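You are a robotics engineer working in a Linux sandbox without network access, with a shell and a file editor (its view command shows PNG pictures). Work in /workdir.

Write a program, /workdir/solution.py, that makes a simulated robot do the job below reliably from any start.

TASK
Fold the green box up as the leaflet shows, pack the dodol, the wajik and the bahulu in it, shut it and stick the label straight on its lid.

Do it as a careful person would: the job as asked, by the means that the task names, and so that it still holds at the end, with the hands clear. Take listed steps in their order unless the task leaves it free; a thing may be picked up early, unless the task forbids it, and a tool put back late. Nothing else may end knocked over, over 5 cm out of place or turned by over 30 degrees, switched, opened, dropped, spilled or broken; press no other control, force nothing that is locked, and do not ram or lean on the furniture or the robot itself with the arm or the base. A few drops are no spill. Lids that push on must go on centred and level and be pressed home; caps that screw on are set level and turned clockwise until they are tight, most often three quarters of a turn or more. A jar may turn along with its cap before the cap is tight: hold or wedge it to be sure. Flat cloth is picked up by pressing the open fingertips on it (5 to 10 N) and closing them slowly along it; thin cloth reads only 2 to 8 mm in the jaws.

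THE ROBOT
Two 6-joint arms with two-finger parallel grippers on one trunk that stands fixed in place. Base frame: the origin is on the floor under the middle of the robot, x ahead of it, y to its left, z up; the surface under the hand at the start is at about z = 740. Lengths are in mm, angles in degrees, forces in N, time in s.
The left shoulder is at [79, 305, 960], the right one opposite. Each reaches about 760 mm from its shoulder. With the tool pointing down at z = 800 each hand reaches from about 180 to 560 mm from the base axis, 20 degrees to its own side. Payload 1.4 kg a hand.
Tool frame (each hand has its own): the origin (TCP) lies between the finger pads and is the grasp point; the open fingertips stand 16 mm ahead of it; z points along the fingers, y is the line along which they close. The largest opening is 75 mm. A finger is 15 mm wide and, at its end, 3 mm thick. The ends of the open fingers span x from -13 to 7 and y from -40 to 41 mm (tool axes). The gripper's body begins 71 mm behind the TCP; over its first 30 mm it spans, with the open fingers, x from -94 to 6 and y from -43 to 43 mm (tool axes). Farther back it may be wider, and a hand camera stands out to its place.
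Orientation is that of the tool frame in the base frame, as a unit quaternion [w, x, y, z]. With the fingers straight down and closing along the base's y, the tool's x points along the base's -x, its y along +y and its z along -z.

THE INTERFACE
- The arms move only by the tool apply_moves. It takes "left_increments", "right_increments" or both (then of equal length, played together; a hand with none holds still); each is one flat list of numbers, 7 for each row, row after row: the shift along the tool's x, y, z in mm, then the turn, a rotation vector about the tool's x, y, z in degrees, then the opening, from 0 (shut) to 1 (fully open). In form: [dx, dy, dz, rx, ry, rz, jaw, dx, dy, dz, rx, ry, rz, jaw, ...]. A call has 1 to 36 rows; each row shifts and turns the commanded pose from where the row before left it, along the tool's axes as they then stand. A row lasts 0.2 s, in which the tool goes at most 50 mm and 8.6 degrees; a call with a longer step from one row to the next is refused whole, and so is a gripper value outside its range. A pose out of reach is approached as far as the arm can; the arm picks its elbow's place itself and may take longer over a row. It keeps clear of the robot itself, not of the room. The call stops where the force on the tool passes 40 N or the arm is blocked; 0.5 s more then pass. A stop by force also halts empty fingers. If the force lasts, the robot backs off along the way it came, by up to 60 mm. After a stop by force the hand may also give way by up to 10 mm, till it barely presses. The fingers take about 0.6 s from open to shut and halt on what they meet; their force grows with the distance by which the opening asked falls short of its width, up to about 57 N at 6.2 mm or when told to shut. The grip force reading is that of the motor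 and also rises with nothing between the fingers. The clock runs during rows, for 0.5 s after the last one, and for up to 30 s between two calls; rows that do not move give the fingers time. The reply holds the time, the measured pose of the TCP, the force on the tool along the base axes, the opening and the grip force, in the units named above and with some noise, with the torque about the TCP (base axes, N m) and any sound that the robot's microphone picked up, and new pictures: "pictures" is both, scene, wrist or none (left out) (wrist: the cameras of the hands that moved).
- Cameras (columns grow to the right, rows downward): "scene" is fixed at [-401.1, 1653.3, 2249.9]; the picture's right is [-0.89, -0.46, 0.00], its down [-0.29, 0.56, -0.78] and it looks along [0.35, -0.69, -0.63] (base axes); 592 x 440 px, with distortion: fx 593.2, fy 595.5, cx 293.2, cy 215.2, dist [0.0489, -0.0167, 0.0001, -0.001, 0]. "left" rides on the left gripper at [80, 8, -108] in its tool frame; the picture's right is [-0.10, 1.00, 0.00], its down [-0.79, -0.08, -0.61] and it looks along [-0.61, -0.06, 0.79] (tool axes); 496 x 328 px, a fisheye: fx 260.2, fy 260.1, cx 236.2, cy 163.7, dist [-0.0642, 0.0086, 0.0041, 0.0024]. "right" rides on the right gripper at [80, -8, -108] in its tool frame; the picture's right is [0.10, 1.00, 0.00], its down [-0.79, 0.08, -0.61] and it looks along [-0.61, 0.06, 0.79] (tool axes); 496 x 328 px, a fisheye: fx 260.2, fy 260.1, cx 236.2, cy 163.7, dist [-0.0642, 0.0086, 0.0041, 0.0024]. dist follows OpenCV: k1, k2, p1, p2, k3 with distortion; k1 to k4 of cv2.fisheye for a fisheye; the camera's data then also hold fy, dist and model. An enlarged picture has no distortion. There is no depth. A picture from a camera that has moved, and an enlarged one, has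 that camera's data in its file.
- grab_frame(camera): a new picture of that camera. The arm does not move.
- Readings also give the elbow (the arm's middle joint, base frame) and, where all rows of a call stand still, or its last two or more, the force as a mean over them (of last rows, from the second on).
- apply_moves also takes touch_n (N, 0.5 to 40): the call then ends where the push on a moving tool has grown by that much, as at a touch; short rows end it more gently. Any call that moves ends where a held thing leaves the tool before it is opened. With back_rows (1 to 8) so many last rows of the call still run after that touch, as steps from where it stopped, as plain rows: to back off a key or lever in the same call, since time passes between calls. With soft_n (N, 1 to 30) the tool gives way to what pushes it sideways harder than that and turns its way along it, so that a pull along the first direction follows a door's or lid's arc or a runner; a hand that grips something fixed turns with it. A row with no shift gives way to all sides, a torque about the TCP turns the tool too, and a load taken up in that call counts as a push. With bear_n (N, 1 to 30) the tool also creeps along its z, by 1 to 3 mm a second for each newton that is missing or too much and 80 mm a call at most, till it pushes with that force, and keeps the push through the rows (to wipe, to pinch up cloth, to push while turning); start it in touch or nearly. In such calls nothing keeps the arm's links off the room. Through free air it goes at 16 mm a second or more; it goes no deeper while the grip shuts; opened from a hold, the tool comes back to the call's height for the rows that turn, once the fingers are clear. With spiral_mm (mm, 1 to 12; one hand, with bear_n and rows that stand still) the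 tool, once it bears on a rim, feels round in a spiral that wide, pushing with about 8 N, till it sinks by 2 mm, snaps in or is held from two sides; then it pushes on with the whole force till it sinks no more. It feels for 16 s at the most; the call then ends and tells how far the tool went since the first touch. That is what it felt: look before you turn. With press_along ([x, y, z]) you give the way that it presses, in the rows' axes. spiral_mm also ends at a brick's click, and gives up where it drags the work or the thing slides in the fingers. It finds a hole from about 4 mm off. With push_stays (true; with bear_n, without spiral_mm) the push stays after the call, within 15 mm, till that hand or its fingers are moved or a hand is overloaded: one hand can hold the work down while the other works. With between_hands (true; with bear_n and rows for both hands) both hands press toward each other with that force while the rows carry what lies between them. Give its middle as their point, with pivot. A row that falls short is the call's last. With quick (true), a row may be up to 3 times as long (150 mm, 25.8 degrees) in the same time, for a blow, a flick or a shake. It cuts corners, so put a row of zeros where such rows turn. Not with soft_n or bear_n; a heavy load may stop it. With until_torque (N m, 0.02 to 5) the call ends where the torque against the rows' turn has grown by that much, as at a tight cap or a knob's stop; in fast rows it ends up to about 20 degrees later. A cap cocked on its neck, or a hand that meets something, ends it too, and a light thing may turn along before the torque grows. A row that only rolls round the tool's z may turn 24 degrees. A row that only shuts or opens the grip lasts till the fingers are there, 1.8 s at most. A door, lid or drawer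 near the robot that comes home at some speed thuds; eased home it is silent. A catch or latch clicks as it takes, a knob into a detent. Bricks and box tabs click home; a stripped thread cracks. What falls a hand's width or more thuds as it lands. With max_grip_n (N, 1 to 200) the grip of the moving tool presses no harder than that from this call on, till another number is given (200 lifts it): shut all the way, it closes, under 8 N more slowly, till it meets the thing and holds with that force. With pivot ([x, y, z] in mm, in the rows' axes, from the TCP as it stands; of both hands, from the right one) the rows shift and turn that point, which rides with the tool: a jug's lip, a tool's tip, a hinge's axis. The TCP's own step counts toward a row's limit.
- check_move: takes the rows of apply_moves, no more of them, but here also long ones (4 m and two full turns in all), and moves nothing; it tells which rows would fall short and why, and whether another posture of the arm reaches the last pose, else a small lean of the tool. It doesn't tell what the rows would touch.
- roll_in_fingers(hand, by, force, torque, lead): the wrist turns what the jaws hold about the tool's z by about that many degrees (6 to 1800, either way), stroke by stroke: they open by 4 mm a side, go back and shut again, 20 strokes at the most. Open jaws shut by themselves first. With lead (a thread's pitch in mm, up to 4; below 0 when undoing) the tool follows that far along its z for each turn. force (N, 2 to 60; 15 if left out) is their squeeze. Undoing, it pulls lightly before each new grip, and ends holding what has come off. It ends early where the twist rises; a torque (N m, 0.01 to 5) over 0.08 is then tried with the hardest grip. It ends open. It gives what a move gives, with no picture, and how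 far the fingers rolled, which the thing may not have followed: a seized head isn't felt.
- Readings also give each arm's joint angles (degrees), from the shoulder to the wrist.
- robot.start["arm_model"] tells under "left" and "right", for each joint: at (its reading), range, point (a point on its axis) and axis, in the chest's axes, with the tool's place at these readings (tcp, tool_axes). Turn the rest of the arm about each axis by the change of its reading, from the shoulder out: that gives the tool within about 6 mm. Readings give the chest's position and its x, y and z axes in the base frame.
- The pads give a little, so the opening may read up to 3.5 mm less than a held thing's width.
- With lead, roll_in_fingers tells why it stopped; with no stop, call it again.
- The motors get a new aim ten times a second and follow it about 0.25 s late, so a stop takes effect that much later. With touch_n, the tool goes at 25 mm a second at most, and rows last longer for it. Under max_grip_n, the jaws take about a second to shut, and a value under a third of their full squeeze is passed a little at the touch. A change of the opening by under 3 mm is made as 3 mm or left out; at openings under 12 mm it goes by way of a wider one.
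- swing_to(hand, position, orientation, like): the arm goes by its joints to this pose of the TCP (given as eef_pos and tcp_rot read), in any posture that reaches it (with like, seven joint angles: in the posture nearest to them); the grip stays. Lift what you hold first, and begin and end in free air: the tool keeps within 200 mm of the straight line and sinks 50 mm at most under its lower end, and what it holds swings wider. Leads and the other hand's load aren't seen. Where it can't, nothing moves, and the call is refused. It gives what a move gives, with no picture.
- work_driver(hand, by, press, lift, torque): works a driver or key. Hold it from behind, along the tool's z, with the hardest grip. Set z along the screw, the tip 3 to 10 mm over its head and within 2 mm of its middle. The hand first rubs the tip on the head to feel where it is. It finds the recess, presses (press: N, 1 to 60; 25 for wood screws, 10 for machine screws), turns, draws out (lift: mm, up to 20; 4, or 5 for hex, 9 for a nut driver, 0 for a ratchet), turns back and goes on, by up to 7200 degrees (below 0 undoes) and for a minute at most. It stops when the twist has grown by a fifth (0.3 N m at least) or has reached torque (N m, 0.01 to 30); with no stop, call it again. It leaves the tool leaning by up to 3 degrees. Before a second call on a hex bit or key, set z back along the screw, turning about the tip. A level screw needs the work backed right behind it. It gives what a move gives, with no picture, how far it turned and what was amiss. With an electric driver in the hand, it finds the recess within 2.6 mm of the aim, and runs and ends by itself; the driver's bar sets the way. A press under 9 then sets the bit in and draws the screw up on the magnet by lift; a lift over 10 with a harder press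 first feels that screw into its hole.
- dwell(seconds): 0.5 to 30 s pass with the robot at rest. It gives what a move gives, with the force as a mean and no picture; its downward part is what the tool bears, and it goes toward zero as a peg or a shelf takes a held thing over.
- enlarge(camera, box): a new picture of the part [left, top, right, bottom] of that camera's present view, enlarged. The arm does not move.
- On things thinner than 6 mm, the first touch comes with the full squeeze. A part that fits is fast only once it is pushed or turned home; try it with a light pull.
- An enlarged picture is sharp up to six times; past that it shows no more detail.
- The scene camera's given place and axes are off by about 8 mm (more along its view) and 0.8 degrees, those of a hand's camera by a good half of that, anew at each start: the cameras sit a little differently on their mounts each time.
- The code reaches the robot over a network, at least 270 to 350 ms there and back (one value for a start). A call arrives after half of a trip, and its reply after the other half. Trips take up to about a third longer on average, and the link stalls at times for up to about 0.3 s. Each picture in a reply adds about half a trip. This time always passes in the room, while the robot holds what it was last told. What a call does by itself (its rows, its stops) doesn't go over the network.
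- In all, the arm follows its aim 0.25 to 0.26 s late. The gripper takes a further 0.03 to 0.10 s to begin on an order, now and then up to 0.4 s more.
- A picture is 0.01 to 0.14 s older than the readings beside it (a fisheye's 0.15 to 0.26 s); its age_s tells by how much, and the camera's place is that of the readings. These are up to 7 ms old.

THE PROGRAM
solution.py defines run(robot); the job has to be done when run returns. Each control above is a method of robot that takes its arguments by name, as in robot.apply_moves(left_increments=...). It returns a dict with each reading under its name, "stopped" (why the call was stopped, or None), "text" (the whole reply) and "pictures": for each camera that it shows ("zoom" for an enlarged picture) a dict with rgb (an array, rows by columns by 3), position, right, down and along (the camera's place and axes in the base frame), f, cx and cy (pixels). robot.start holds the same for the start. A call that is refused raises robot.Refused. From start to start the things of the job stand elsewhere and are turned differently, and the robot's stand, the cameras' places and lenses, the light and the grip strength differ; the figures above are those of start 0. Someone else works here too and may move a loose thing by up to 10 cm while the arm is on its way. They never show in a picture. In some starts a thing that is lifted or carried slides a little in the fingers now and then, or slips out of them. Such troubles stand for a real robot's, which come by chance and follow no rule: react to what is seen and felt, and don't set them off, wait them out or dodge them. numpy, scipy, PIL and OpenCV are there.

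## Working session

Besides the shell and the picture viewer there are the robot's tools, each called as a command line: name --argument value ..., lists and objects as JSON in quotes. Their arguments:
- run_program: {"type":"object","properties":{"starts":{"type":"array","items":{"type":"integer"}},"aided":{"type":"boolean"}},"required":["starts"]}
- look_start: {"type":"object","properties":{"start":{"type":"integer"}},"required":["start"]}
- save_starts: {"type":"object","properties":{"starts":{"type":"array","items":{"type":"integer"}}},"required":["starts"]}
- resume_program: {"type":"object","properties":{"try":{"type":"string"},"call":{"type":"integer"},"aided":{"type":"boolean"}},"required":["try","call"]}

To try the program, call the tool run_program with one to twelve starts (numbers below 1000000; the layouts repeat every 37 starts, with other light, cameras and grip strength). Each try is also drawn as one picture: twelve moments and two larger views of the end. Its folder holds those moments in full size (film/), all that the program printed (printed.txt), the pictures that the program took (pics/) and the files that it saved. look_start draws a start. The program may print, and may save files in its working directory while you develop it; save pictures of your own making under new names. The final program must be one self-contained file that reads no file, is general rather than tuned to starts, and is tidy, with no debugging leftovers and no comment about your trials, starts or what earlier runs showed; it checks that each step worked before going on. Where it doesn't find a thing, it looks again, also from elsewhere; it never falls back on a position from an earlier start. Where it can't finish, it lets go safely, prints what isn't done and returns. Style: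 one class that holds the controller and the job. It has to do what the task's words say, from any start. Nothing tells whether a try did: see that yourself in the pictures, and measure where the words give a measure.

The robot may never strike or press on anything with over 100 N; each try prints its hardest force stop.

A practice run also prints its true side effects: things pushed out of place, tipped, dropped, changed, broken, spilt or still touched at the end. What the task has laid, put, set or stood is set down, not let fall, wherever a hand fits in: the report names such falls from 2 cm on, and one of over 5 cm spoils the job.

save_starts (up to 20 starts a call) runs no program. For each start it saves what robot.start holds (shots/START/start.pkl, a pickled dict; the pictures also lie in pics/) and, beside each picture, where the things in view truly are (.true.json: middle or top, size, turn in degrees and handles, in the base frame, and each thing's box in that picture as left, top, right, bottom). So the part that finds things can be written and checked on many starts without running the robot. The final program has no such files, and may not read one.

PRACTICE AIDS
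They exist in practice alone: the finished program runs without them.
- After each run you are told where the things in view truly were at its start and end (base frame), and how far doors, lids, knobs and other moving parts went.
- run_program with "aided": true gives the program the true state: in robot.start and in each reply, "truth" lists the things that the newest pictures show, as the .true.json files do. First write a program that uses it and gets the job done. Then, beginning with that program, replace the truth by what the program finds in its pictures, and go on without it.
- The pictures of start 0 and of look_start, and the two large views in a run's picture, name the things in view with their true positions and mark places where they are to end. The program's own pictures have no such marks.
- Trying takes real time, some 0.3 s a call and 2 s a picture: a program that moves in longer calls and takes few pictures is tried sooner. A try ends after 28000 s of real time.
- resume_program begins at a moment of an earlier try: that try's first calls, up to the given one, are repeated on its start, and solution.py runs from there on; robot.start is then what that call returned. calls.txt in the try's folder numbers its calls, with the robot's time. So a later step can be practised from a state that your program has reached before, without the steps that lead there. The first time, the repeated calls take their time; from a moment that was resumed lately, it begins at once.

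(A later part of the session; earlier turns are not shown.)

```bash
cd /workdir && cat src/15_room.py; sed -n '/def advance/,/def fold_tray/p' src/40_fold.py; cat ex/x2.py | head -80
```

```text
    # ---------------------------------------------------------------- clearance

    def build_gripper(self):
        """Balls (x, y, z, radius) that fill the shut fingers and the rest of the left hand."""
        finger, rim = [], []
        for depth in (2, 7, 13, 20, 28, 37, 47, 58, 70):
            r = np.interp(depth, (0, 28, 66), (1.5, 3.6, 11.5))
            back = -6.5 - 0.85 * depth + r
            row = np.linspace(back, 6.5 - r, 2 + int((6 - back) / max(2 * r, 11)))
            finger += [(x, r, -depth, r) for x in row]
            rim += [depth in (2, 37, 70) and x in (row[0], row[-1]) for x in row]
        palm = [(x, y, -96, 14) for x in (-80, -56, -32, -8) for y in (-30, -10, 10, 30)]
        rest = [(-44, 0, z, 31) for z in (-136, -161, -186)] + [(x, 5, -142, 7) for x in (0, 20, 40, 60)] + [(86, 8, -135, 16)]
        self.fingers = np.vstack([finger, np.array(finger) * (1, -1, 1, 1)])
        self.hand = np.vstack([self.fingers, palm, rest])
        self.radii = np.r_[self.hand[:, 3], 31, 29, 35, 35, [32] * 6]
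        self.rim = np.flatnonzero(rim * 2 + [abs(ball[1]) > 20 for ball in palm] + [True] * (len(rest) + 9) + [False])

    def hand_balls(self, h, goal, jaw):
        """Centres of the balls that fill a hand."""
        opening = np.sign(self.hand[:, 1]) * (np.arange(len(self.hand)) < len(self.fingers))
        return carry(goal, self.hand[:, :3] * (1, SIDE[h], 1)
                     + Y * (opening * SIDE[h] * np.asarray(jaw)[..., None] / 2)[..., None])

    def balls(self, h, q, jaw):
        """Centres of the balls that fill an arm, in its own reckoning."""
        tool, points, axes = self.chain(self.arms[h], q)
        wrist = carry(tool, (-44, 0, -183))
        out = unit(points[..., 4, :] - wrist)
        more = [wrist + out * 45, wrist + out * 68] + [points[..., 3, :] + axes[..., 3, :] * d for d in (12, -12)]
        more += [points[..., 3, :] + (points[..., 2, :] - points[..., 3, :]) * t for t in np.linspace(0.2, 1, 5)]
        more.append(points[..., 1, :])
        return np.concatenate([self.hand_balls(h, tool, jaw), np.stack(more, -2)], -2)

    def true_balls(self, h, q, jaw):
        a = self.arms[h]
        return carry(self.base(a, a.learnt), self.balls(h, q + a.learnt[:6] + a.learnt[18:] * self.torques(a, q), jaw))

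    def body(self, h, q, jaw, push=0):
        """An arm's balls as the robot reckons them from its orders, and as they truly are."""
        return np.stack([self.balls(h, q + push * (SOFTNESS + GIVE), jaw), self.true_balls(h, q, jaw)], -3)

    def stance(self, h):
        a = self.arms[h]
        return self.body(h, a.q, a.jaw, a.push)

    def slabs(self, angles=None, place=np.eye(4)):
        """The panels that stand off the table and the sweets in the box, as slabs (pose, low corner, high corner)."""
        return {**{name: (place @ fold, np.r_[panel.outline.min(0), 0] + 18 * Y * ("wing" in name),
                           np.r_[panel.outline.max(0), 2 * HALF_CARD])
                   for (name, panel), fold in zip(self.panels.items(), self.folded(angles).values())
                   if (panel.outline @ fold[2, :2]).max() + fold[2, 3] > 8},
                **{name: block(place @ spot, SWEET) for name, spot in self.packed.items()}}

    def box_slabs(self):
        return self.slabs(place=self.box) if self.box_places else {}

    def gap(self, centres, slabs, touch=()):
        """What balls have to spare from slabs. The fingers may come nearer, and may touch some."""
        is_finger = np.arange(centres.shape[-2]) < len(self.fingers)
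        spare, gaps = self.radii[:len(is_finger)] + np.where(is_finger, 2, 7), np.full(centres.shape[:-2], 99.0)
        for name, (place, low, high) in slabs.items():
            first = len(self.fingers) if name in touch else 0
            distance = box_distance(carry(inv(place), centres[..., first:, :]), low, high)
            gaps = np.minimum(gaps, (distance - spare[first:]).min(-1))
        return gaps

    def room(self, body, touch=()):
        """What an arm has to spare from the robot's trunk and mast, its own shoulder, the table and the things that stand about."""
        true, count = body[..., 1, :, :], len(self.fingers)
        trunk = (box_distance(body[..., self.rim, :], *PLATE) - self.radii[self.rim]).min(-1) - (25, 8)
        above = true[..., 2] - self.radii - TABLE
        table = np.minimum(above[..., count:].min(-1) - 7, np.where(above[..., :count].min(-1) < -4, -9, 99))
        hand, (elbow, shoulder) = self.rim[:-9], np.moveaxis(body[..., 0, -2:, None, :], -3, 0)
        offs, along = body[..., 0, hand, :] - shoulder, unit(elbow - shoulder)
        own = norm(offs - along * np.maximum(dot(offs, along), 0)[..., None]) - self.radii[hand] - 62
        return np.min([trunk.min(-1), table, own.min(-1), true[..., 0].min(-1, where=abs(true[..., 1]) < 90, initial=200) - 95,
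                       self.gap(true, self.obstacles, touch)], 0)

    def apart(self, one, other):
        """What two arms have to spare from each other."""
        p, q, radii = one[..., self.rim, :], other[..., self.rim, :], self.radii[self.rim]
        square = dot(p, p)[..., None] + dot(q, q)[..., None, :] - 2 * p @ np.swapaxes(q, -1, -2)
        return ((np.sqrt(np.maximum(square, 0)) - radii - radii[:, None]).min((-1, -2)) - (29, 12)).min(-1)

    def between(self, a, start, end, step=38):
        """Rows of joint angles that lead evenly from one posture to another."""
        poses = self.chain(a, np.linspace(start, end, 9))[0]
        steps = six(inv(poses[:-1]) @ poses[1:])
        count = int(8 * max(norm(steps[:, 3:]).max() / step, norm(steps[:, :3]).max() / 8)) + 1
        return np.linspace(start, end, count + 1)[1:]

    def route(self, h, goal, jaw):
        """Rows of joint angles that take a hand to a pose through free air, or None."""
        a, other = self.arms[h], self.stance(OTHER[h])
        slabs = self.box_slabs()
        end = self.motor_angles(h, goal)[0]
        if self.apart(self.body(h, end, jaw), other) < min(self.apart(self.stance(h), other), -8):
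            return None

        def room(q):
            body = self.body(h, np.stack([q, q], 1), np.array([jaw, a.jaw]))
            true, tips = body[..., 1, :, :], body[..., 1, [0, len(self.fingers) // 2], :]
            return np.min([self.room(body), self.apart(body, other), self.gap(true, slabs), self.gap(tips, slabs) - a.load,
                           true[..., 2].min(-1) - TABLE - 12 - a.load], (0, 2))

        def tries():
            for ups in (0, 0), (0, 50), (50, 0), (50, 50), (50, 120), (120, 50), (120, 120), (200, 200):
                yield [shift(0, 0, up) @ p for p, up in zip((a.goal, goal), ups) if up]
            for height in 170, 220, 255, 290:
                yield [shift(0, 0, max(TABLE + height - p[2, 3], 10)) @ p for p in (a.goal, goal)]
            for back in 40, 90:
                yield [a.goal @ shift(0, 0, -back), goal @ shift(0, 0, -back)]
            for _ in range(150):
                ends = [[p @ shift(0, 0, -self.random.uniform(20, 110)), shift(0, 0, self.random.uniform(20, 70)) @ p][self.random.integers(2)]
                        for p in (a.goal, goal)]
                vias = shift(self.random.normal(0, 55, 3) + self.random.normal(0, 45, (2, 3)) + (0, 40 * SIDE[h], 70)) @ ends
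                yield [p for p in (ends[0], *vias, ends[1]) if self.random.random() < 0.7]
            swerves = self.random.normal(0, (30, 25, 30, 30, 20, 15), (3, 1500, 6))
            shares = np.sort(self.random.uniform(0.2, 0.9, (2, 1500, 1)), 0)
            vias = self.true_pose(a, a.q + (end - a.q) * shares + swerves[0] + 0.4 * swerves[1:], a.learnt)
            stops, spare = self.motor_angles(h, vias)
            for k in np.flatnonzero((spare > 0).all(0) & (room(stops[0]) > 12) & (room(stops[1]) > 12))[:150]:
                up = shift(0, 0, self.random.uniform(15, 50))
                yield [up @ a.goal, *vias[:, k], up @ goal][int(self.motor_angles(h, up @ a.goal)[1] < 0):]

        first, last = room(np.array([a.q, end]))
        best, best_spare = None, -99
        for k, vias in enumerate(tries()):
            stops, spare = self.motor_angles(h, np.array([*vias, goal]))
            if spare[:-1].min(initial=9) < 0:
                continue
            path = np.vstack([self.between(a, p, q, 19) for p, q in zip([a.q, *stops], stops)])
            count = np.arange(len(path))
            spare = (room(path) - np.min([first + count * 1.5, last + count[::-1] * 1.5, 13.5 + 0 * count], 0)).min()
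            if spare > best_spare:
                best, best_spare = stops, spare
            if best_spare > -1.5 - min(k, 165) / 13:
                return np.vstack([self.between(a, p, q) for p, q in zip([a.q, *best], best)])
        return None

    def travel(self, h, goal, jaw=None):
        a = self.arms[h]
        jaw = a.jaw if jaw is None else jaw
        path = self.route(h, goal, jaw)
        if path is None and self.park(h):
            path = self.route(h, goal, jaw)
        if path is None:
            raise Snag(f"the {h} hand has no free way")
        self.follow(h, path, goal, jaw)

    def follow(self, h, path, goal, jaw):
        a = self.arms[h]
        if a.adrift:
            self.anchor(h)
        a.goal, a.jaw, a.effort, a.push, orders = goal, jaw, np.zeros(7), np.zeros(6), []
        for q in path:
            a.q, a.sense = q, np.clip(a.sense + (q - a.q) / 0.25, -1, 1)
            orders.append(self.order(a))
        self.send({h: orders})

    def parked(self, h):
        return norm(self.arms[h].goal[:3, 3] - PARK * (1, SIDE[h], 1)) < 40

    def park(self, h):
        """Takes a hand to its own side of the table, if there is a way. Tells whether it went."""
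        a, goal = self.arms[h], pose(aimed(-Z, (-1, -0.3 * SIDE[h], 0)), PARK * (1, SIDE[h], 1))
        path = None if self.parked(h) else self.route(h, goal, a.jaw)
        if path is not None:
            self.follow(h, path, goal, a.jaw)
        return path is not None

    def reach(self, h, goal, jaw=None, body=None):
        """Brings a hand to a pose, with the other one out of the way of it and of its work."""
        jaw = self.arms[h].jaw if jaw is None else jaw
        body = self.body(h, self.motor_angles(h, goal)[0], jaw) if body is None else body
        if self.apart(body, self.stance(OTHER[h])).min() < 25 or self.route(h, goal, jaw) is None:
            if not self.park(OTHER[h]) and not self.parked(OTHER[h]) and self.park(h):
                self.park(OTHER[h])
        self.travel(h, goal, jaw)
    def advance(self, steps, move=False):
        """Does the best of some steps that can be done. Where there is no good one, or if told to, it moves the box.

        Tells whether a step ran to its end.
        """
        ranked = sorted(((rank + 3 * self.failures.get(step.title, 0), step) for rank, step in steps), key=lambda s: s[0])

        def first(steps):
            return next(filter(None, (self.arrange(step, self.box) for step in steps if not move)), None)

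        safe = self.box_room(self.box[None])[0, -2:].min() > -20
        job = (safe and first(step for rank, step in ranked if rank < 10) or self.shift_for([step for rank, step in steps if rank < 10])
               or first(step for rank, step in ranked))
        if not job:
            self.slack, self.margins = min(self.slack + 4, 32), {title: margin // 2 for title, margin in self.margins.items()}
            raise Snag("no step can be done with the box where it is")
        before, ended = dict(self.angles), not hasattr(job, "way")
        self.history.append(job.step.title)
        try:
            job.step.run(job)
        except Snag as snag:
            self.recover(snag)
            ended = False
            if re.search("out of reach|no free way", str(snag)):
                self.margins[job.step.title] = self.margins.get(job.step.title, 0) + 6
        self.inspect(job.hand, job.step.after, job.step.disturbs, job.step.mishaps)
        if hasattr(job, "way"):
            self.failures = {}
        elif all(abs(self.angles[name] - before[name]) < 3 for name in job.step.after):
            self.failures[job.step.title] = self.failures.get(job.step.title, 0) + 1
        if not hasattr(job, "way"):
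            self.slack = 0
        return ended

    def fold_tray(self):
import glob
def _begin(s, job):
    c = vars(s).setdefault('count', {}); key = job.step.title
    if key.split()[0] in ('roll', 'raise', 'shut', 'lift', 'bend', 'push'): c[key] = c.get(key, 0) + (1 if key[:4] in 'roll shut' else .4)
    g = job.step.goals[job.index, 0]
    say(f"=== {job.step.title} by {job.hand} t={s.reply['t']} cost {job.cost:.0f} along {g[:3, 2] * 10} box {s.box_places[-1]}", 'to %s' % np.r_[job.way[-1, :2, 3], heading(job.way[-1])] if hasattr(job, 'way') else ''); Packer.begin(s, job)
def _play(s, job, phase, **o):
    Packer.play(s, job, phase, **o); phase = phase if isinstance(phase, str) else 'f%.0f' % phase[0]['force'][2]; s.state(phase, job.hand, *([job.holder.hand] if job.holding else []))
    if re.search(SNAP, job.step.title + ':' + phase): zoom(s, s.where(job.hand)[:3, 3], job.step.title + ':' + phase)
def zoom(s, point, tag='', half=46):
    if SIM(s): return
    c = s.robot.start['pictures']['scene']; u, v = np.clip(project(c, carry(inv(camera_pose(c)), point)), 50, (540, 390))
    r = s.robot.enlarge(camera='scene', box=[int(u - half), int(v - half * .75), int(u + half), int(v + half * .75)])
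    im = cv2.resize(r['pictures']['zoom']['rgb'][..., ::-1], (400, 300), interpolation=cv2.INTER_AREA); cv2.putText(im, f'{s.robot.n} {tag}', (4, 14), 0, .45, (0, 255, 255), 1); cv2.imwrite(f'z{s.robot.n:04d}.png', im)
Dev.begin, Dev.play = _begin, _play
SNAP = '^(roll|raise|bend|peel|lay|shut|push the).*:(push|over|down|squeeze|leave|on|off|home|press|away)'
def _recover(s, e): say('SNAG', e); Packer.recover(s, e)
Dev.recover = _recover
def print(*a): pass
def SIM(p): return 'err' in vars(p.robot.r)
def _fit_mount(p, view):
    if not SIM(p): return Packer.fit_mount(p, view)
    h = view.hand; a = p.arms[h]
    a.mean[12:18] = a.learnt[12:18] = p.robot.r.err[h][12:18] + p.random.normal(0, 1, 6) * np.repeat((.08, .5), 3); a.weight[12:18, 12:18] = np.diag(np.repeat((.1, .6), 3) ** -2.)
Dev.fit_mount = _fit_mount
def true_pose_of(p, name, z=TABLE):
    t = p.robot.truth[name]; return vars(p).get('offset', np.eye(4)) @ planar(*t['centre'][:2], t['yaw'], z)
def report_things(p):
    for name, (far, place) in [*p.things.items(), *((k, (0, p.box @ v)) for k, v in p.packed.items())]:
        key = {'feeder': 'label feeder'}.get(name, name)
        if key in p.robot.truth:
            d = inv(true_pose_of(p, key)) @ place; say(f'   thing {name} far {far:.0f} at {place[:2, 3]} {heading(place):.0f} off {d[:2, 3]} {wrap(2 * heading(d)) / 2:.1f}')
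def start_up(p):
    p.get_bearings(); t = p.robot.truth['green box']; p.offset = p.box @ inv(planar(*t['centre'][:2], t['yaw']))
    say('edge', p.table_edge, 'offset', p.offset[:2, 3], heading(p.offset), 't', p.reply['t']); report_things(p)
def checkpoint(p, k):
    if SIM(p):
        v, p.views = p.views, []; log = p.robot.r.__dict__.pop('log', None)
        pickle.dump((p.__dict__ | dict(robot=None), p.robot.r, p.robot.n), open(f'ck{k}.pkl', 'wb')); p.views = v; p.robot.r.log = log
    else: pickle.dump((p.__dict__ | dict(robot=None, views=[]), p.robot.start, p.robot.truth, p.robot.n), open(f'ck{k}_call{p.robot.n}.pkl', 'wb')); p.dump()
def true_place(s):
    M = true_pose_of(s, 'green box'); return np.r_[M[:2, 3], heading(M)]
def TN(n): return 'green box ' + {'front': 'front wall', 'back': 'back wall', 'tuck': 'tuck flap'}.get(n, n.replace('inner', 'inner wall').replace('outer', 'outer wall').replace('top', 'wall top').replace('wing', 'lid wing'))
def _inspect(s, h, after, *more, **kw):
    s.robot.lately = set(); Packer.inspect(s, h, after, *more, **kw); ok = s.unseen == 0; off = wrap(s.box_places[-1] - true_place(s))
    fresh = [n for n in list(s.panels)[1:] if TN(n) in s.robot.lately]
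    bad = {n: (round(s.angles[n]), round(s.now(n))) for n in fresh if 'top' not in n and abs(s.flap_angle(n) - s.now(n) - (s.now(n.replace('inner', 'top')) if 'inner' in n else 0)) > 9 + 5 * ('wing' in n or 'ear' in n)}
    if norm(off * (1, 1, 3)) > 12 and 'green box' in s.robot.lately: bad['place'] = off
    if bad or not ok: say('   INSPECT', ok, bad)
    if bad and CHEAT:
        s.angles.update({n: s.now(n) for n in fresh}); s.unsure = dict.fromkeys(s.unsure, 2.)
        if 'place' in bad: s.box_places.append(true_place(s)); s.adjust(); s.touched = True; s.look(h)
    return ok
CHEAT = False
def _anchor(s, h):
    a = s.read_pose(h); t = s.reply['t']; Packer.anchor(s, h); say('   ANCHOR', h, s.arms[h].adrift, six(inv(a) @ s.read_pose(h)), s.reply['t'] - t)
Dev.anchor = _anchor
Dev.inspect = _inspect
class Over(BaseException): pass
PATIENCE = 9999
def _persist(s, lack, one_try, tries):
    def f():
        s.k = vars(s).get('k', 0) + 1; checkpoint(s, s.k); say(f'steps {s.k} {lack}')
        if s.reply['t'] > LIMIT or s.k > STEPS or max([0, *vars(s).get('count', {}).values()]) > REPEAT: raise Over
        try: return one_try()
        except (Snag, Over): raise
        except Exception: say(traceback.format_exc()); s.errors = vars(s).get('errors', 0) + 1; raise Snag('error') if s.errors < 3 else Over
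    Packer.persist(s, lack, f, tries)
Dev.persist = _persist
def stages(p):
    p.persist('fold', p.fold_tray, 75); say('TRAY DONE')
    for name in SWEETS: p.persist(name, lambda: p.pack(name), 12); report_things(p)
    with suppress(Snag): p.persist('snug', p.close_ranks, 7)
    try: p.persist('shut', p.shut_lid, 20)
    except (Snag, Over) as e:
        say('SHUT FAILED', repr(e)); p.count = {}
        if p.angles['lid'] < 70: raise
    p.persist('label', p.stick_label, 14); p.persist('stay', p.shut_lid, 3); p.inspect('left', {'lid': 90}); say('ALL DONE')
def experiment(p, first=0):
    if not first: start_up(p); checkpoint(p, 0)
```

```bash
cd /workdir && cat > /tmp/meas.py <<'E'
import os; os.environ['OPENBLAS_NUM_THREADS']='1'
import sys,pickle,json,glob; sys.path[:0]=['/workdir','/tmp']
from final048 import *
from puts import puts
cv2.setNumThreads(1)
def packer():
    st=pickle.load(open('/workdir/shots/0/start.pkl','rb')); p=Packer(SimpleNamespace(start=st))
    for n in p.angles:
        for k,v in dict(outer=90,top=90,inner=90,front=89,back=89,ear=90,tuck=24,lid=0,wing=0).items():
            if n.split()[-1]==k: p.angles[n]=float(v)
    p.table_edge=100
    return p
def load(p,f):
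    c=json.load(open(f[:-3]+'json')); c['rgb']=cv2.imread(f)[...,::-1].copy(); h=f.split('_')[-1][:-4]
    tip=camera_pose(c)@inv(p.arms[h].mount); tcp=tip@shift(0,0,-TIP); x,y,z,w=Rotation.from_matrix(tcp[:3,:3]).as_quat()
    p.reply={**p.reply,h+'_eef_pos':tcp[:3,3],h+'_tcp_rot':[w,x,y,z]}
    return p.prepare(h,c)
def fitted(p,f):
    v=load(p,f); p.unsure={n:(15. if n.split()[-1] in('lid','tuck','wing') else 1.5) for n in p.unsure}
    fits=[p.fit_box(v,inv(pl)@p.eye(v),{},(25,6,4,20),(20,16,12,8,5,3,2,2)) for pl in p.spot_box(v,{})]
    if not fits: return v,None
    fit=max(fits,key=lambda f:f.score)
    fits=[p.fit_box(v,shift(a)@fit.eye,fit.angles,(3,1,1.5,5),(6,4,3,2,2)) for a in(0*X,8*X,-8*X,6*Y,-6*Y)]
    return v,max(fits,key=lambda f:f.score)
if __name__=='__main__':
  for s in eval(sys.argv[1]):
    F,ks=puts(s); p=packer(); p.packed={}
    col=np.vstack([cv2.imread(f)[::6,::6,::-1].reshape(-1,3) for f in F[:9] if 'left' in f]).astype(np.float32)
    p.arms['left'].white=np.median(col[col.min(1)>np.percentile(col.min(1),60)],0)
    for k in ks:
        f=F[k+1]
        if 'left' not in f: continue
        p.packed={'dodol':shift(0,0,3)}
        v,fit=fitted(p,f)
        if not fit or fit.hits<50: print(s,f[-12:],'no fit'); continue
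        pickle.dump((v,fit,p.arms['left'].white),open(f'/tmp/m_{s}_{f[-12:-9]}.pkl','wb'))
        W=p.wrappers(v); out=[]
        xs,ys=np.meshgrid(np.arange(-92.,93),np.arange(-60.,61)); pts=np.stack([xs,ys,21+0*xs],-1)
        px=project(v.camera,carry(inv(fit.eye),pts))
        for n in SWEETS:
            m=sample(np.float32(W[n]),px,0)>.5; m=cv2.morphologyEx(np.uint8(m),cv2.MORPH_OPEN,np.ones((3,3),np.uint8))>0
            if m.sum()>500: out.append(f'{n} x {np.median(xs[m]):.0f} front {np.percentile(ys[m],1):.0f} back {np.percentile(ys[m],99):.0f}')
        top=np.stack([sample(v.rgb[...,i],px,0) for i in(2,1,0)],-1)[::-1]; cv2.imwrite(f'/tmp/top_{s}_{f[-12:-9]}.png',top)
        print(s,f[-12:],'share %.2f'%fit.share,'eye',fit.eye[:3,3].round(),out,flush=True)
E
(timeout 100 python3 /tmp/meas.py "[164,172,173,163,165]" > /tmp/m1.txt 2>&1 & timeout 100 python3 /tmp/meas.py "[167,168,169,170,171]" > /tmp/m2.txt 2>&1; wait); cat /tmp/m1.txt /tmp/m2.txt
```

```text
[ WARN:0@1.781] global loadsave.cpp:1063 imwrite_ Unsupported depth image for selected encoder is fallbacked to CV_8U.
164 609_left.png no fit
164 640_left.png no fit
164 725_left.png no fit
172 829_left.png share 0.86 eye [-63.  26. 285.] ['dodol x -35 front -41 back 36', 'wajik x 32 front 27 back 38']
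172 861_left.png share 0.58 eye [  5.  -6. 325.] ['dodol x 33 front -39 back 44', 'wajik x -32 front -59 back 44']
172 903_left.png share 0.52 eye [  6. 111. 257.] []
173 526_left.png no fit
173 557_left.png share 0.72 eye [-47.  18. 287.] ['dodol x -37 front -37 back 46', 'wajik x 32 front -46 back 40']
173 600_left.png no fit
163 479_left.png no fit
163 508_left.png no fit
163 550_left.png no fit
165 510_left.png share 0.21 eye [-162.   80.  274.] []
165 540_left.png no fit
165 581_left.png no fit
165 612_left.png no fit
[ WARN:0@0.807] global loadsave.cpp:1063 imwrite_ Unsupported depth image for selected encoder is fallbacked to CV_8U.
167 536_left.png share 0.86 eye [ -4.  12. 243.] ['dodol x -35 front -39 back 43']
167 578_left.png share 0.75 eye [ 16. -55. 236.] ['dodol x -27 front -36 back 43', 'wajik x 31 front -51 back 50']
167 621_left.png no fit
168 750_left.png share 0.69 eye [-37. -69. 294.] ['dodol x -34 front -39 back 44']
168 779_left.png no fit
168 823_left.png share 0.80 eye [ 16. 186. 260.] []
169 553_left.png share 0.79 eye [ 15. -20. 295.] ['dodol x -28 front -35 back 47']
169 584_left.png share 0.71 eye [ 47. -28. 267.] ['dodol x -22 front -32 back 47', 'wajik x 33 front -55 back 47']
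169 626_left.png no fit
169 657_left.png no fit
170 508_left.png no fit
170 526_left.png no fit
170 555_left.png share 0.65 eye [ 14. -63. 300.] ['dodol x -33 front -40 back 42']
170 636_left.png share 0.74 eye [ 23.   1. 257.] ['dodol x -24 front -37 back 42', 'wajik x 35 front -37 back 48']
170 679_left.png no fit
171 568_left.png share 0.43 eye [-151.   98.  287.] ['dodol x -38 front 21 back 60']
171 599_left.png no fit
171 639_left.png no fit
```

```bash
cd /workdir && cat > /tmp/meas2.py <<'E'
import sys; sys.path[:0]=['/workdir','/tmp']
from meas import *
def fit2(p,f,prev=None):
    v=load(p,f); p.unsure={n:(15. if n.split()[-1] in('lid','tuck','wing') else 1.5) for n in p.unsure}
    eye=p.eye(v); way=eye[:3,:3]@unit((0,-.38,1)); t=(TABLE+21-eye[2,3])/way[2]; c=eye[:3,3]+way*t
    fits=[]
    for yaw in range(-180,1,15):
        for lid in (0,):
            fits.append(p.fit_box(v,inv(planar(c[0],c[1],yaw))@eye,{'lid':lid},(25,8,4,20),(30,24,16,12,8,5,3,2)))
    fits=sorted(fits,key=lambda f:-f.score)[:2]
    for _ in range(2):
        fits=sorted(fits+[p.fit_box(v,shift(a)@fit.eye,fit.angles,(6,2,2,8),(10,6,4,3,2,2)) for fit in fits[:1] for a in(0*X,10*X,-10*X,8*Y,-8*Y)],key=lambda f:-f.score)
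    return v,fits[0]
if __name__=='__main__':
  for s in eval(sys.argv[1]):
    F,ks=puts(s); p=packer()
    col=np.vstack([cv2.imread(f)[::6,::6,::-1].reshape(-1,3) for f in F[:9] if 'left' in f]).astype(np.float32)
    p.arms['left'].white=np.median(col[col.min(1)>np.percentile(col.min(1),60)],0)
    for k in ks[-3:]:
        f=F[k+1]
        if 'left' not in f: continue
        p.packed={'dodol':shift(0,0,3)}
        v,fit=fit2(p,f)
        pickle.dump((v,fit,p.arms['left'].white),open(f'/tmp/m_{s}_{f[-12:-9]}.pkl','wb'))
        W=p.wrappers(v); out=[]
        xs,ys=np.meshgrid(np.arange(-110.,111),np.arange(-70.,71)); pts=np.stack([xs,ys,21+0*xs],-1)
        px=project(v.camera,carry(inv(fit.eye),pts))
        for n in SWEETS:
            m=sample(np.float32(W[n]),px,0)>.5; m=cv2.morphologyEx(np.uint8(m),cv2.MORPH_OPEN,np.ones((5,5),np.uint8))>0
            if m.sum()>500: out.append(f'{n} x {np.median(xs[m]):.0f} front {np.percentile(ys[m],1):.0f} back {np.percentile(ys[m],99):.0f}')
        top=np.uint8(np.clip(np.stack([sample(v.rgb[...,i],px,0) for i in(2,1,0)],-1)[::-1]*1.3,0,255)); top=cv2.resize(top,None,fx=1.6,fy=1.6)
        for y in(-52,52): cv2.line(top,(0,int((70-y)*1.6)),(400,int((70-y)*1.6)),(255,255,0),1)
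        cv2.imwrite(f'/tmp/top_{s}_{f[-12:-9]}.png',top)
        print(s,f[-12:],'share %.2f'%fit.share,'lid %.0f'%fit.angles['lid'],'eye',fit.eye[:3,3].round(),out,flush=True)
E
rm -f /tmp/top_* /tmp/m_*; (timeout 170 python3 /tmp/meas2.py "[164,172,173,163,165]" > /tmp/m1.txt 2>&1 & timeout 170 python3 /tmp/meas2.py "[167,168,169,170,171]" > /tmp/m2.txt 2>&1; wait); cat /tmp/m1.txt /tmp/m2.txt; python3 mont.py /tmp/a.png 6 0.9 /tmp/top_*.png
```

```text
164 609_left.png share 0.00 lid 0 eye [-71.  27. 260.] ['dodol x -4 front -22 back 56']
164 640_left.png share 0.48 lid -8 eye [-48. -60. 285.] ['dodol x -34 front -39 back 41']
164 725_left.png share 0.71 lid -5 eye [-38. -67. 284.] ['dodol x -48 front -34 back 46', 'bahulu x -6 front -35 back 54']
172 829_left.png share 0.85 lid 4 eye [-65.  34. 295.] ['dodol x -41 front -41 back 39']
172 861_left.png share 0.63 lid 3 eye [ 16.  10. 311.] ['dodol x -29 front -39 back 40', 'wajik x 35 front -38 back 66']
172 903_left.png share 0.74 lid -4 eye [ 21.   2. 265.] ['dodol x -40 front 1 back 44', 'wajik x 56 front -35 back 50', 'bahulu x -1 front -41 back 43']
173 526_left.png share 0.39 lid 9 eye [-97. -94. 263.] ['dodol x -39 front -39 back 45']
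173 557_left.png share 0.77 lid 1 eye [-46.  18. 287.] ['dodol x -37 front -37 back 46', 'wajik x 32 front -46 back 40']
173 600_left.png share 0.51 lid -2 eye [-17. -39. 292.] ['dodol x -49 front -31 back 50', 'wajik x 54 front -45 back 42', 'bahulu x -2 front -38 back 47']
163 479_left.png share 0.79 lid 8 eye [-16. -91. 263.] ['dodol x -36 front -35 back 46']
163 508_left.png share 0.73 lid 12 eye [ 54. -55. 270.] ['dodol x -32 front -32 back 49', 'wajik x 37 front -34 back 53']
163 550_left.png share 0.74 lid 9 eye [ -0. -87. 294.] ['dodol x -53 front -36 back 48', 'wajik x 53 front -37 back 50', 'bahulu x 0 front -36 back 49']
165 540_left.png share 0.62 lid -1 eye [ 28. -61. 268.] ['dodol x -28 front -36 back 45', 'wajik x 35 front -37 back 50']
165 581_left.png share 0.00 lid 0 eye [ 35.  42. 281.] ['bahulu x 23 front -48 back 38']
165 612_left.png share 0.78 lid 3 eye [  1. -26. 268.] ['dodol x -44 front -29 back 49', 'wajik x 54 front -34 back 53', 'bahulu x 2 front -34 back 51']
167 536_left.png share 0.85 lid 5 eye [ -7.  13. 243.] ['dodol x -36 front -39 back 43']
167 578_left.png share 0.76 lid 5 eye [ 18. -55. 235.] ['dodol x -27 front -36 back 42', 'wajik x 31 front -35 back 50']
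167 621_left.png share 0.72 lid 2 eye [ -9.  18. 293.] ['dodol x -50 front -37 back 64', 'wajik x 51 front -34 back 59', 'bahulu x -7 front -37 back 47']
168 750_left.png share 0.74 lid -6 eye [-35. -56. 296.] ['dodol x -34 front -35 back 48']
168 779_left.png share 0.83 lid -8 eye [ -5. -80. 298.] ['dodol x -33 front -37 back 45', 'wajik x 37 front -39 back 49']
168 823_left.png share 0.66 lid -5 eye [  8. -61. 242.] ['dodol x -50 front -35 back 45', 'wajik x 56 front -37 back 50', 'bahulu x 1 front -37 back 47']
169 584_left.png share 0.76 lid -6 eye [ 48. -27. 267.] ['dodol x -22 front -33 back 45', 'wajik x 34 front -38 back 46']
169 626_left.png share 0.00 lid 0 eye [ 25.  16. 279.] ['bahulu x -2 front -56 back 32']
169 657_left.png share 0.78 lid -1 eye [-43. -50. 283.] ['dodol x -51 front -33 back 50', 'wajik x 51 front -37 back 50', 'bahulu x -2 front -35 back 50']
170 555_left.png share 0.77 lid -2 eye [ 14. -56. 302.] ['dodol x -33 front -40 back 42']
170 636_left.png share 0.74 lid -2 eye [ 23.   1. 257.] ['dodol x -26 front -38 back 42', 'wajik x 35 front -37 back 48']
170 679_left.png share 0.85 lid -1 eye [-62. -17. 279.] ['dodol x -50 front -39 back 44', 'wajik x 55 front -35 back 50', 'bahulu x -3 front -40 back 45']
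171 568_left.png share 0.76 lid 9 eye [-36. -86. 296.] ['dodol x -35 front -35 back 46']
171 599_left.png share 0.81 lid 11 eye [-18. -82. 287.] ['dodol x -34 front -36 back 46', 'wajik x 33 front -37 back 50']
171 639_left.png share 0.72 lid 9 eye [-41. -73. 290.] ['dodol x -55 front -33 back 47', 'wajik x 50 front -37 back 50', 'bahulu x -3 front -40 back 46']
```

View /tmp/a.png

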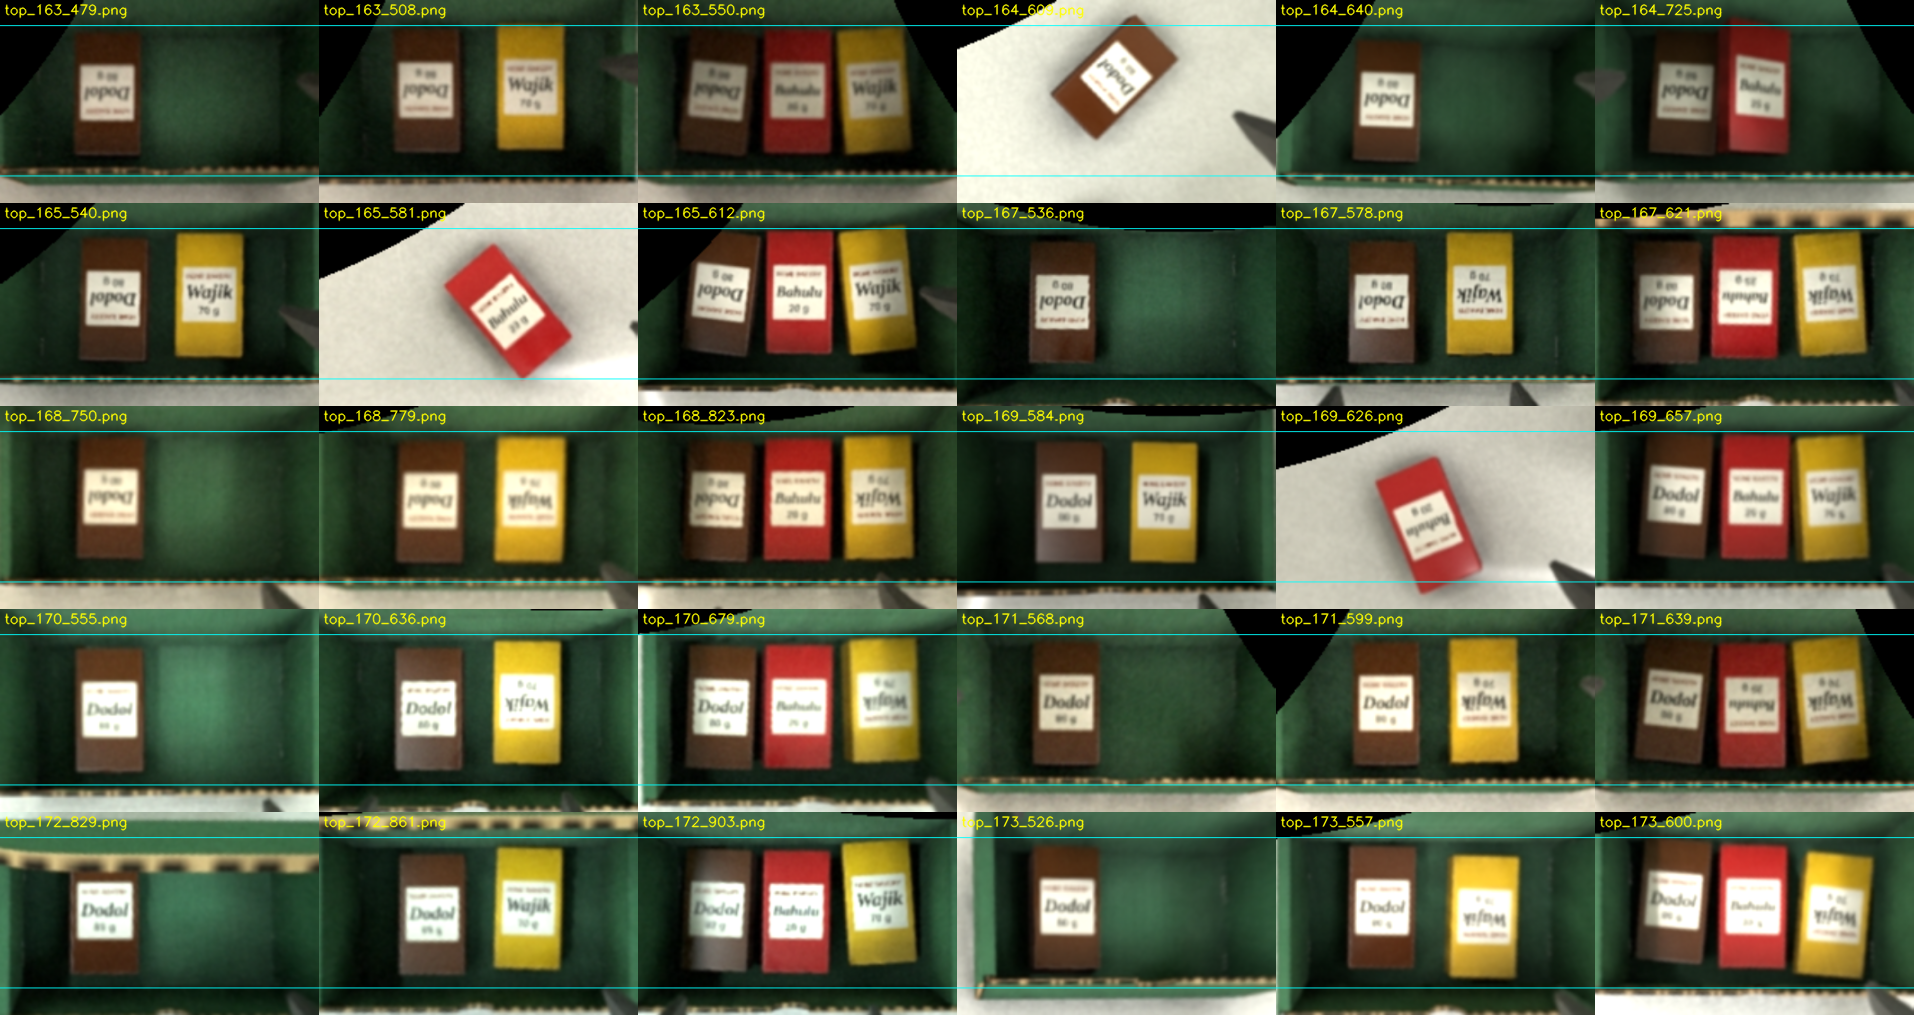

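```bash
cd /workdir && cat > /tmp/seq.py <<'E'
import sys; sys.path[:0]=['/workdir','/tmp']
from puts import *
s,a,b,n=map(int,sys.argv[1:5]); F,ks=puts(s); F=[f for f in F if a<=int(os.path.basename(f).split('_')[0])<=b]
print(len(F),[os.path.basename(f)[:-4] for f in F]); F=F[:n]
mont(F,sys.argv[5],6,0.64)
E
python3 /tmp/seq.py 164 640 900 48 /tmp/a.png; python3 /tmp/seq.py 172 903 1200 48 /tmp/b.png; cat runs/048_start164/printed.txt | cut -c1-170
```

```text
57 ['640_left', '642_left', '645_left', '652_left', '654_left', '657_left', '664_left', '666_left', '669_left', '672_left', '685_left', '687_left', '689_left', '691_left', '693_left', '695_left', '697_left', '699_left', '702_left', '715_left', '716_left', '725_left', '729_left', '735_left', '738_left', '742_left', '745_left', '751_left', '755_right', '759_right', '762_right', '773_right', '777_left', '784_left', '788_left', '791_left', '795_left', '798_left', '802_left', '806_left', '820_left', '824_right', '832_right', '835_right', '843_right', '845_right', '848_right', '857_right', '860_right', '868_right', '870_right', '873_left', '877_right', '885_right', '888_right', '896_right', '900_right']
41 ['903_left', '906_left', '911_left', '914_left', '920_left', '923_left', '933_left', '936_right', '945_right', '948_left', '952_left', '956_right', '963_right', '966_left', '972_left', '976_right', '981_right', '984_right', '1001_right', '1004_right', '1006_left', '1010_left', '1027_left', '1029_left', '1033_right', '1049_right', '1051_right', '1054_right', '1066_right', '1069_right', '1085_right', '1089_right', '1094_right', '1098_right', '1101_right', '1115_right', '1119_right', '1123_right', '1127_right', '1130_right', '1148_right']
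trying again: the arm stopped: stopped in row 9 (left hand): the force on the tool passed its limit at 40 N (the readings are from after the stop); the commanded pose is 
trying again: no step can be done with the box where it is
trying again: no step can be done with the box where it is
trying again: the right hand has no free way
trying again: no step can be done with the box where it is
trying again: the arm stopped: stopped in row 9 (left hand): the held thing left the tool; the commanded pose is now the measured one
trying again: no step can be done with the box where it is
trying again: no step can be done with the box where it is
trying again: no step can be done with the box where it is
not done: the lid is not shut
```

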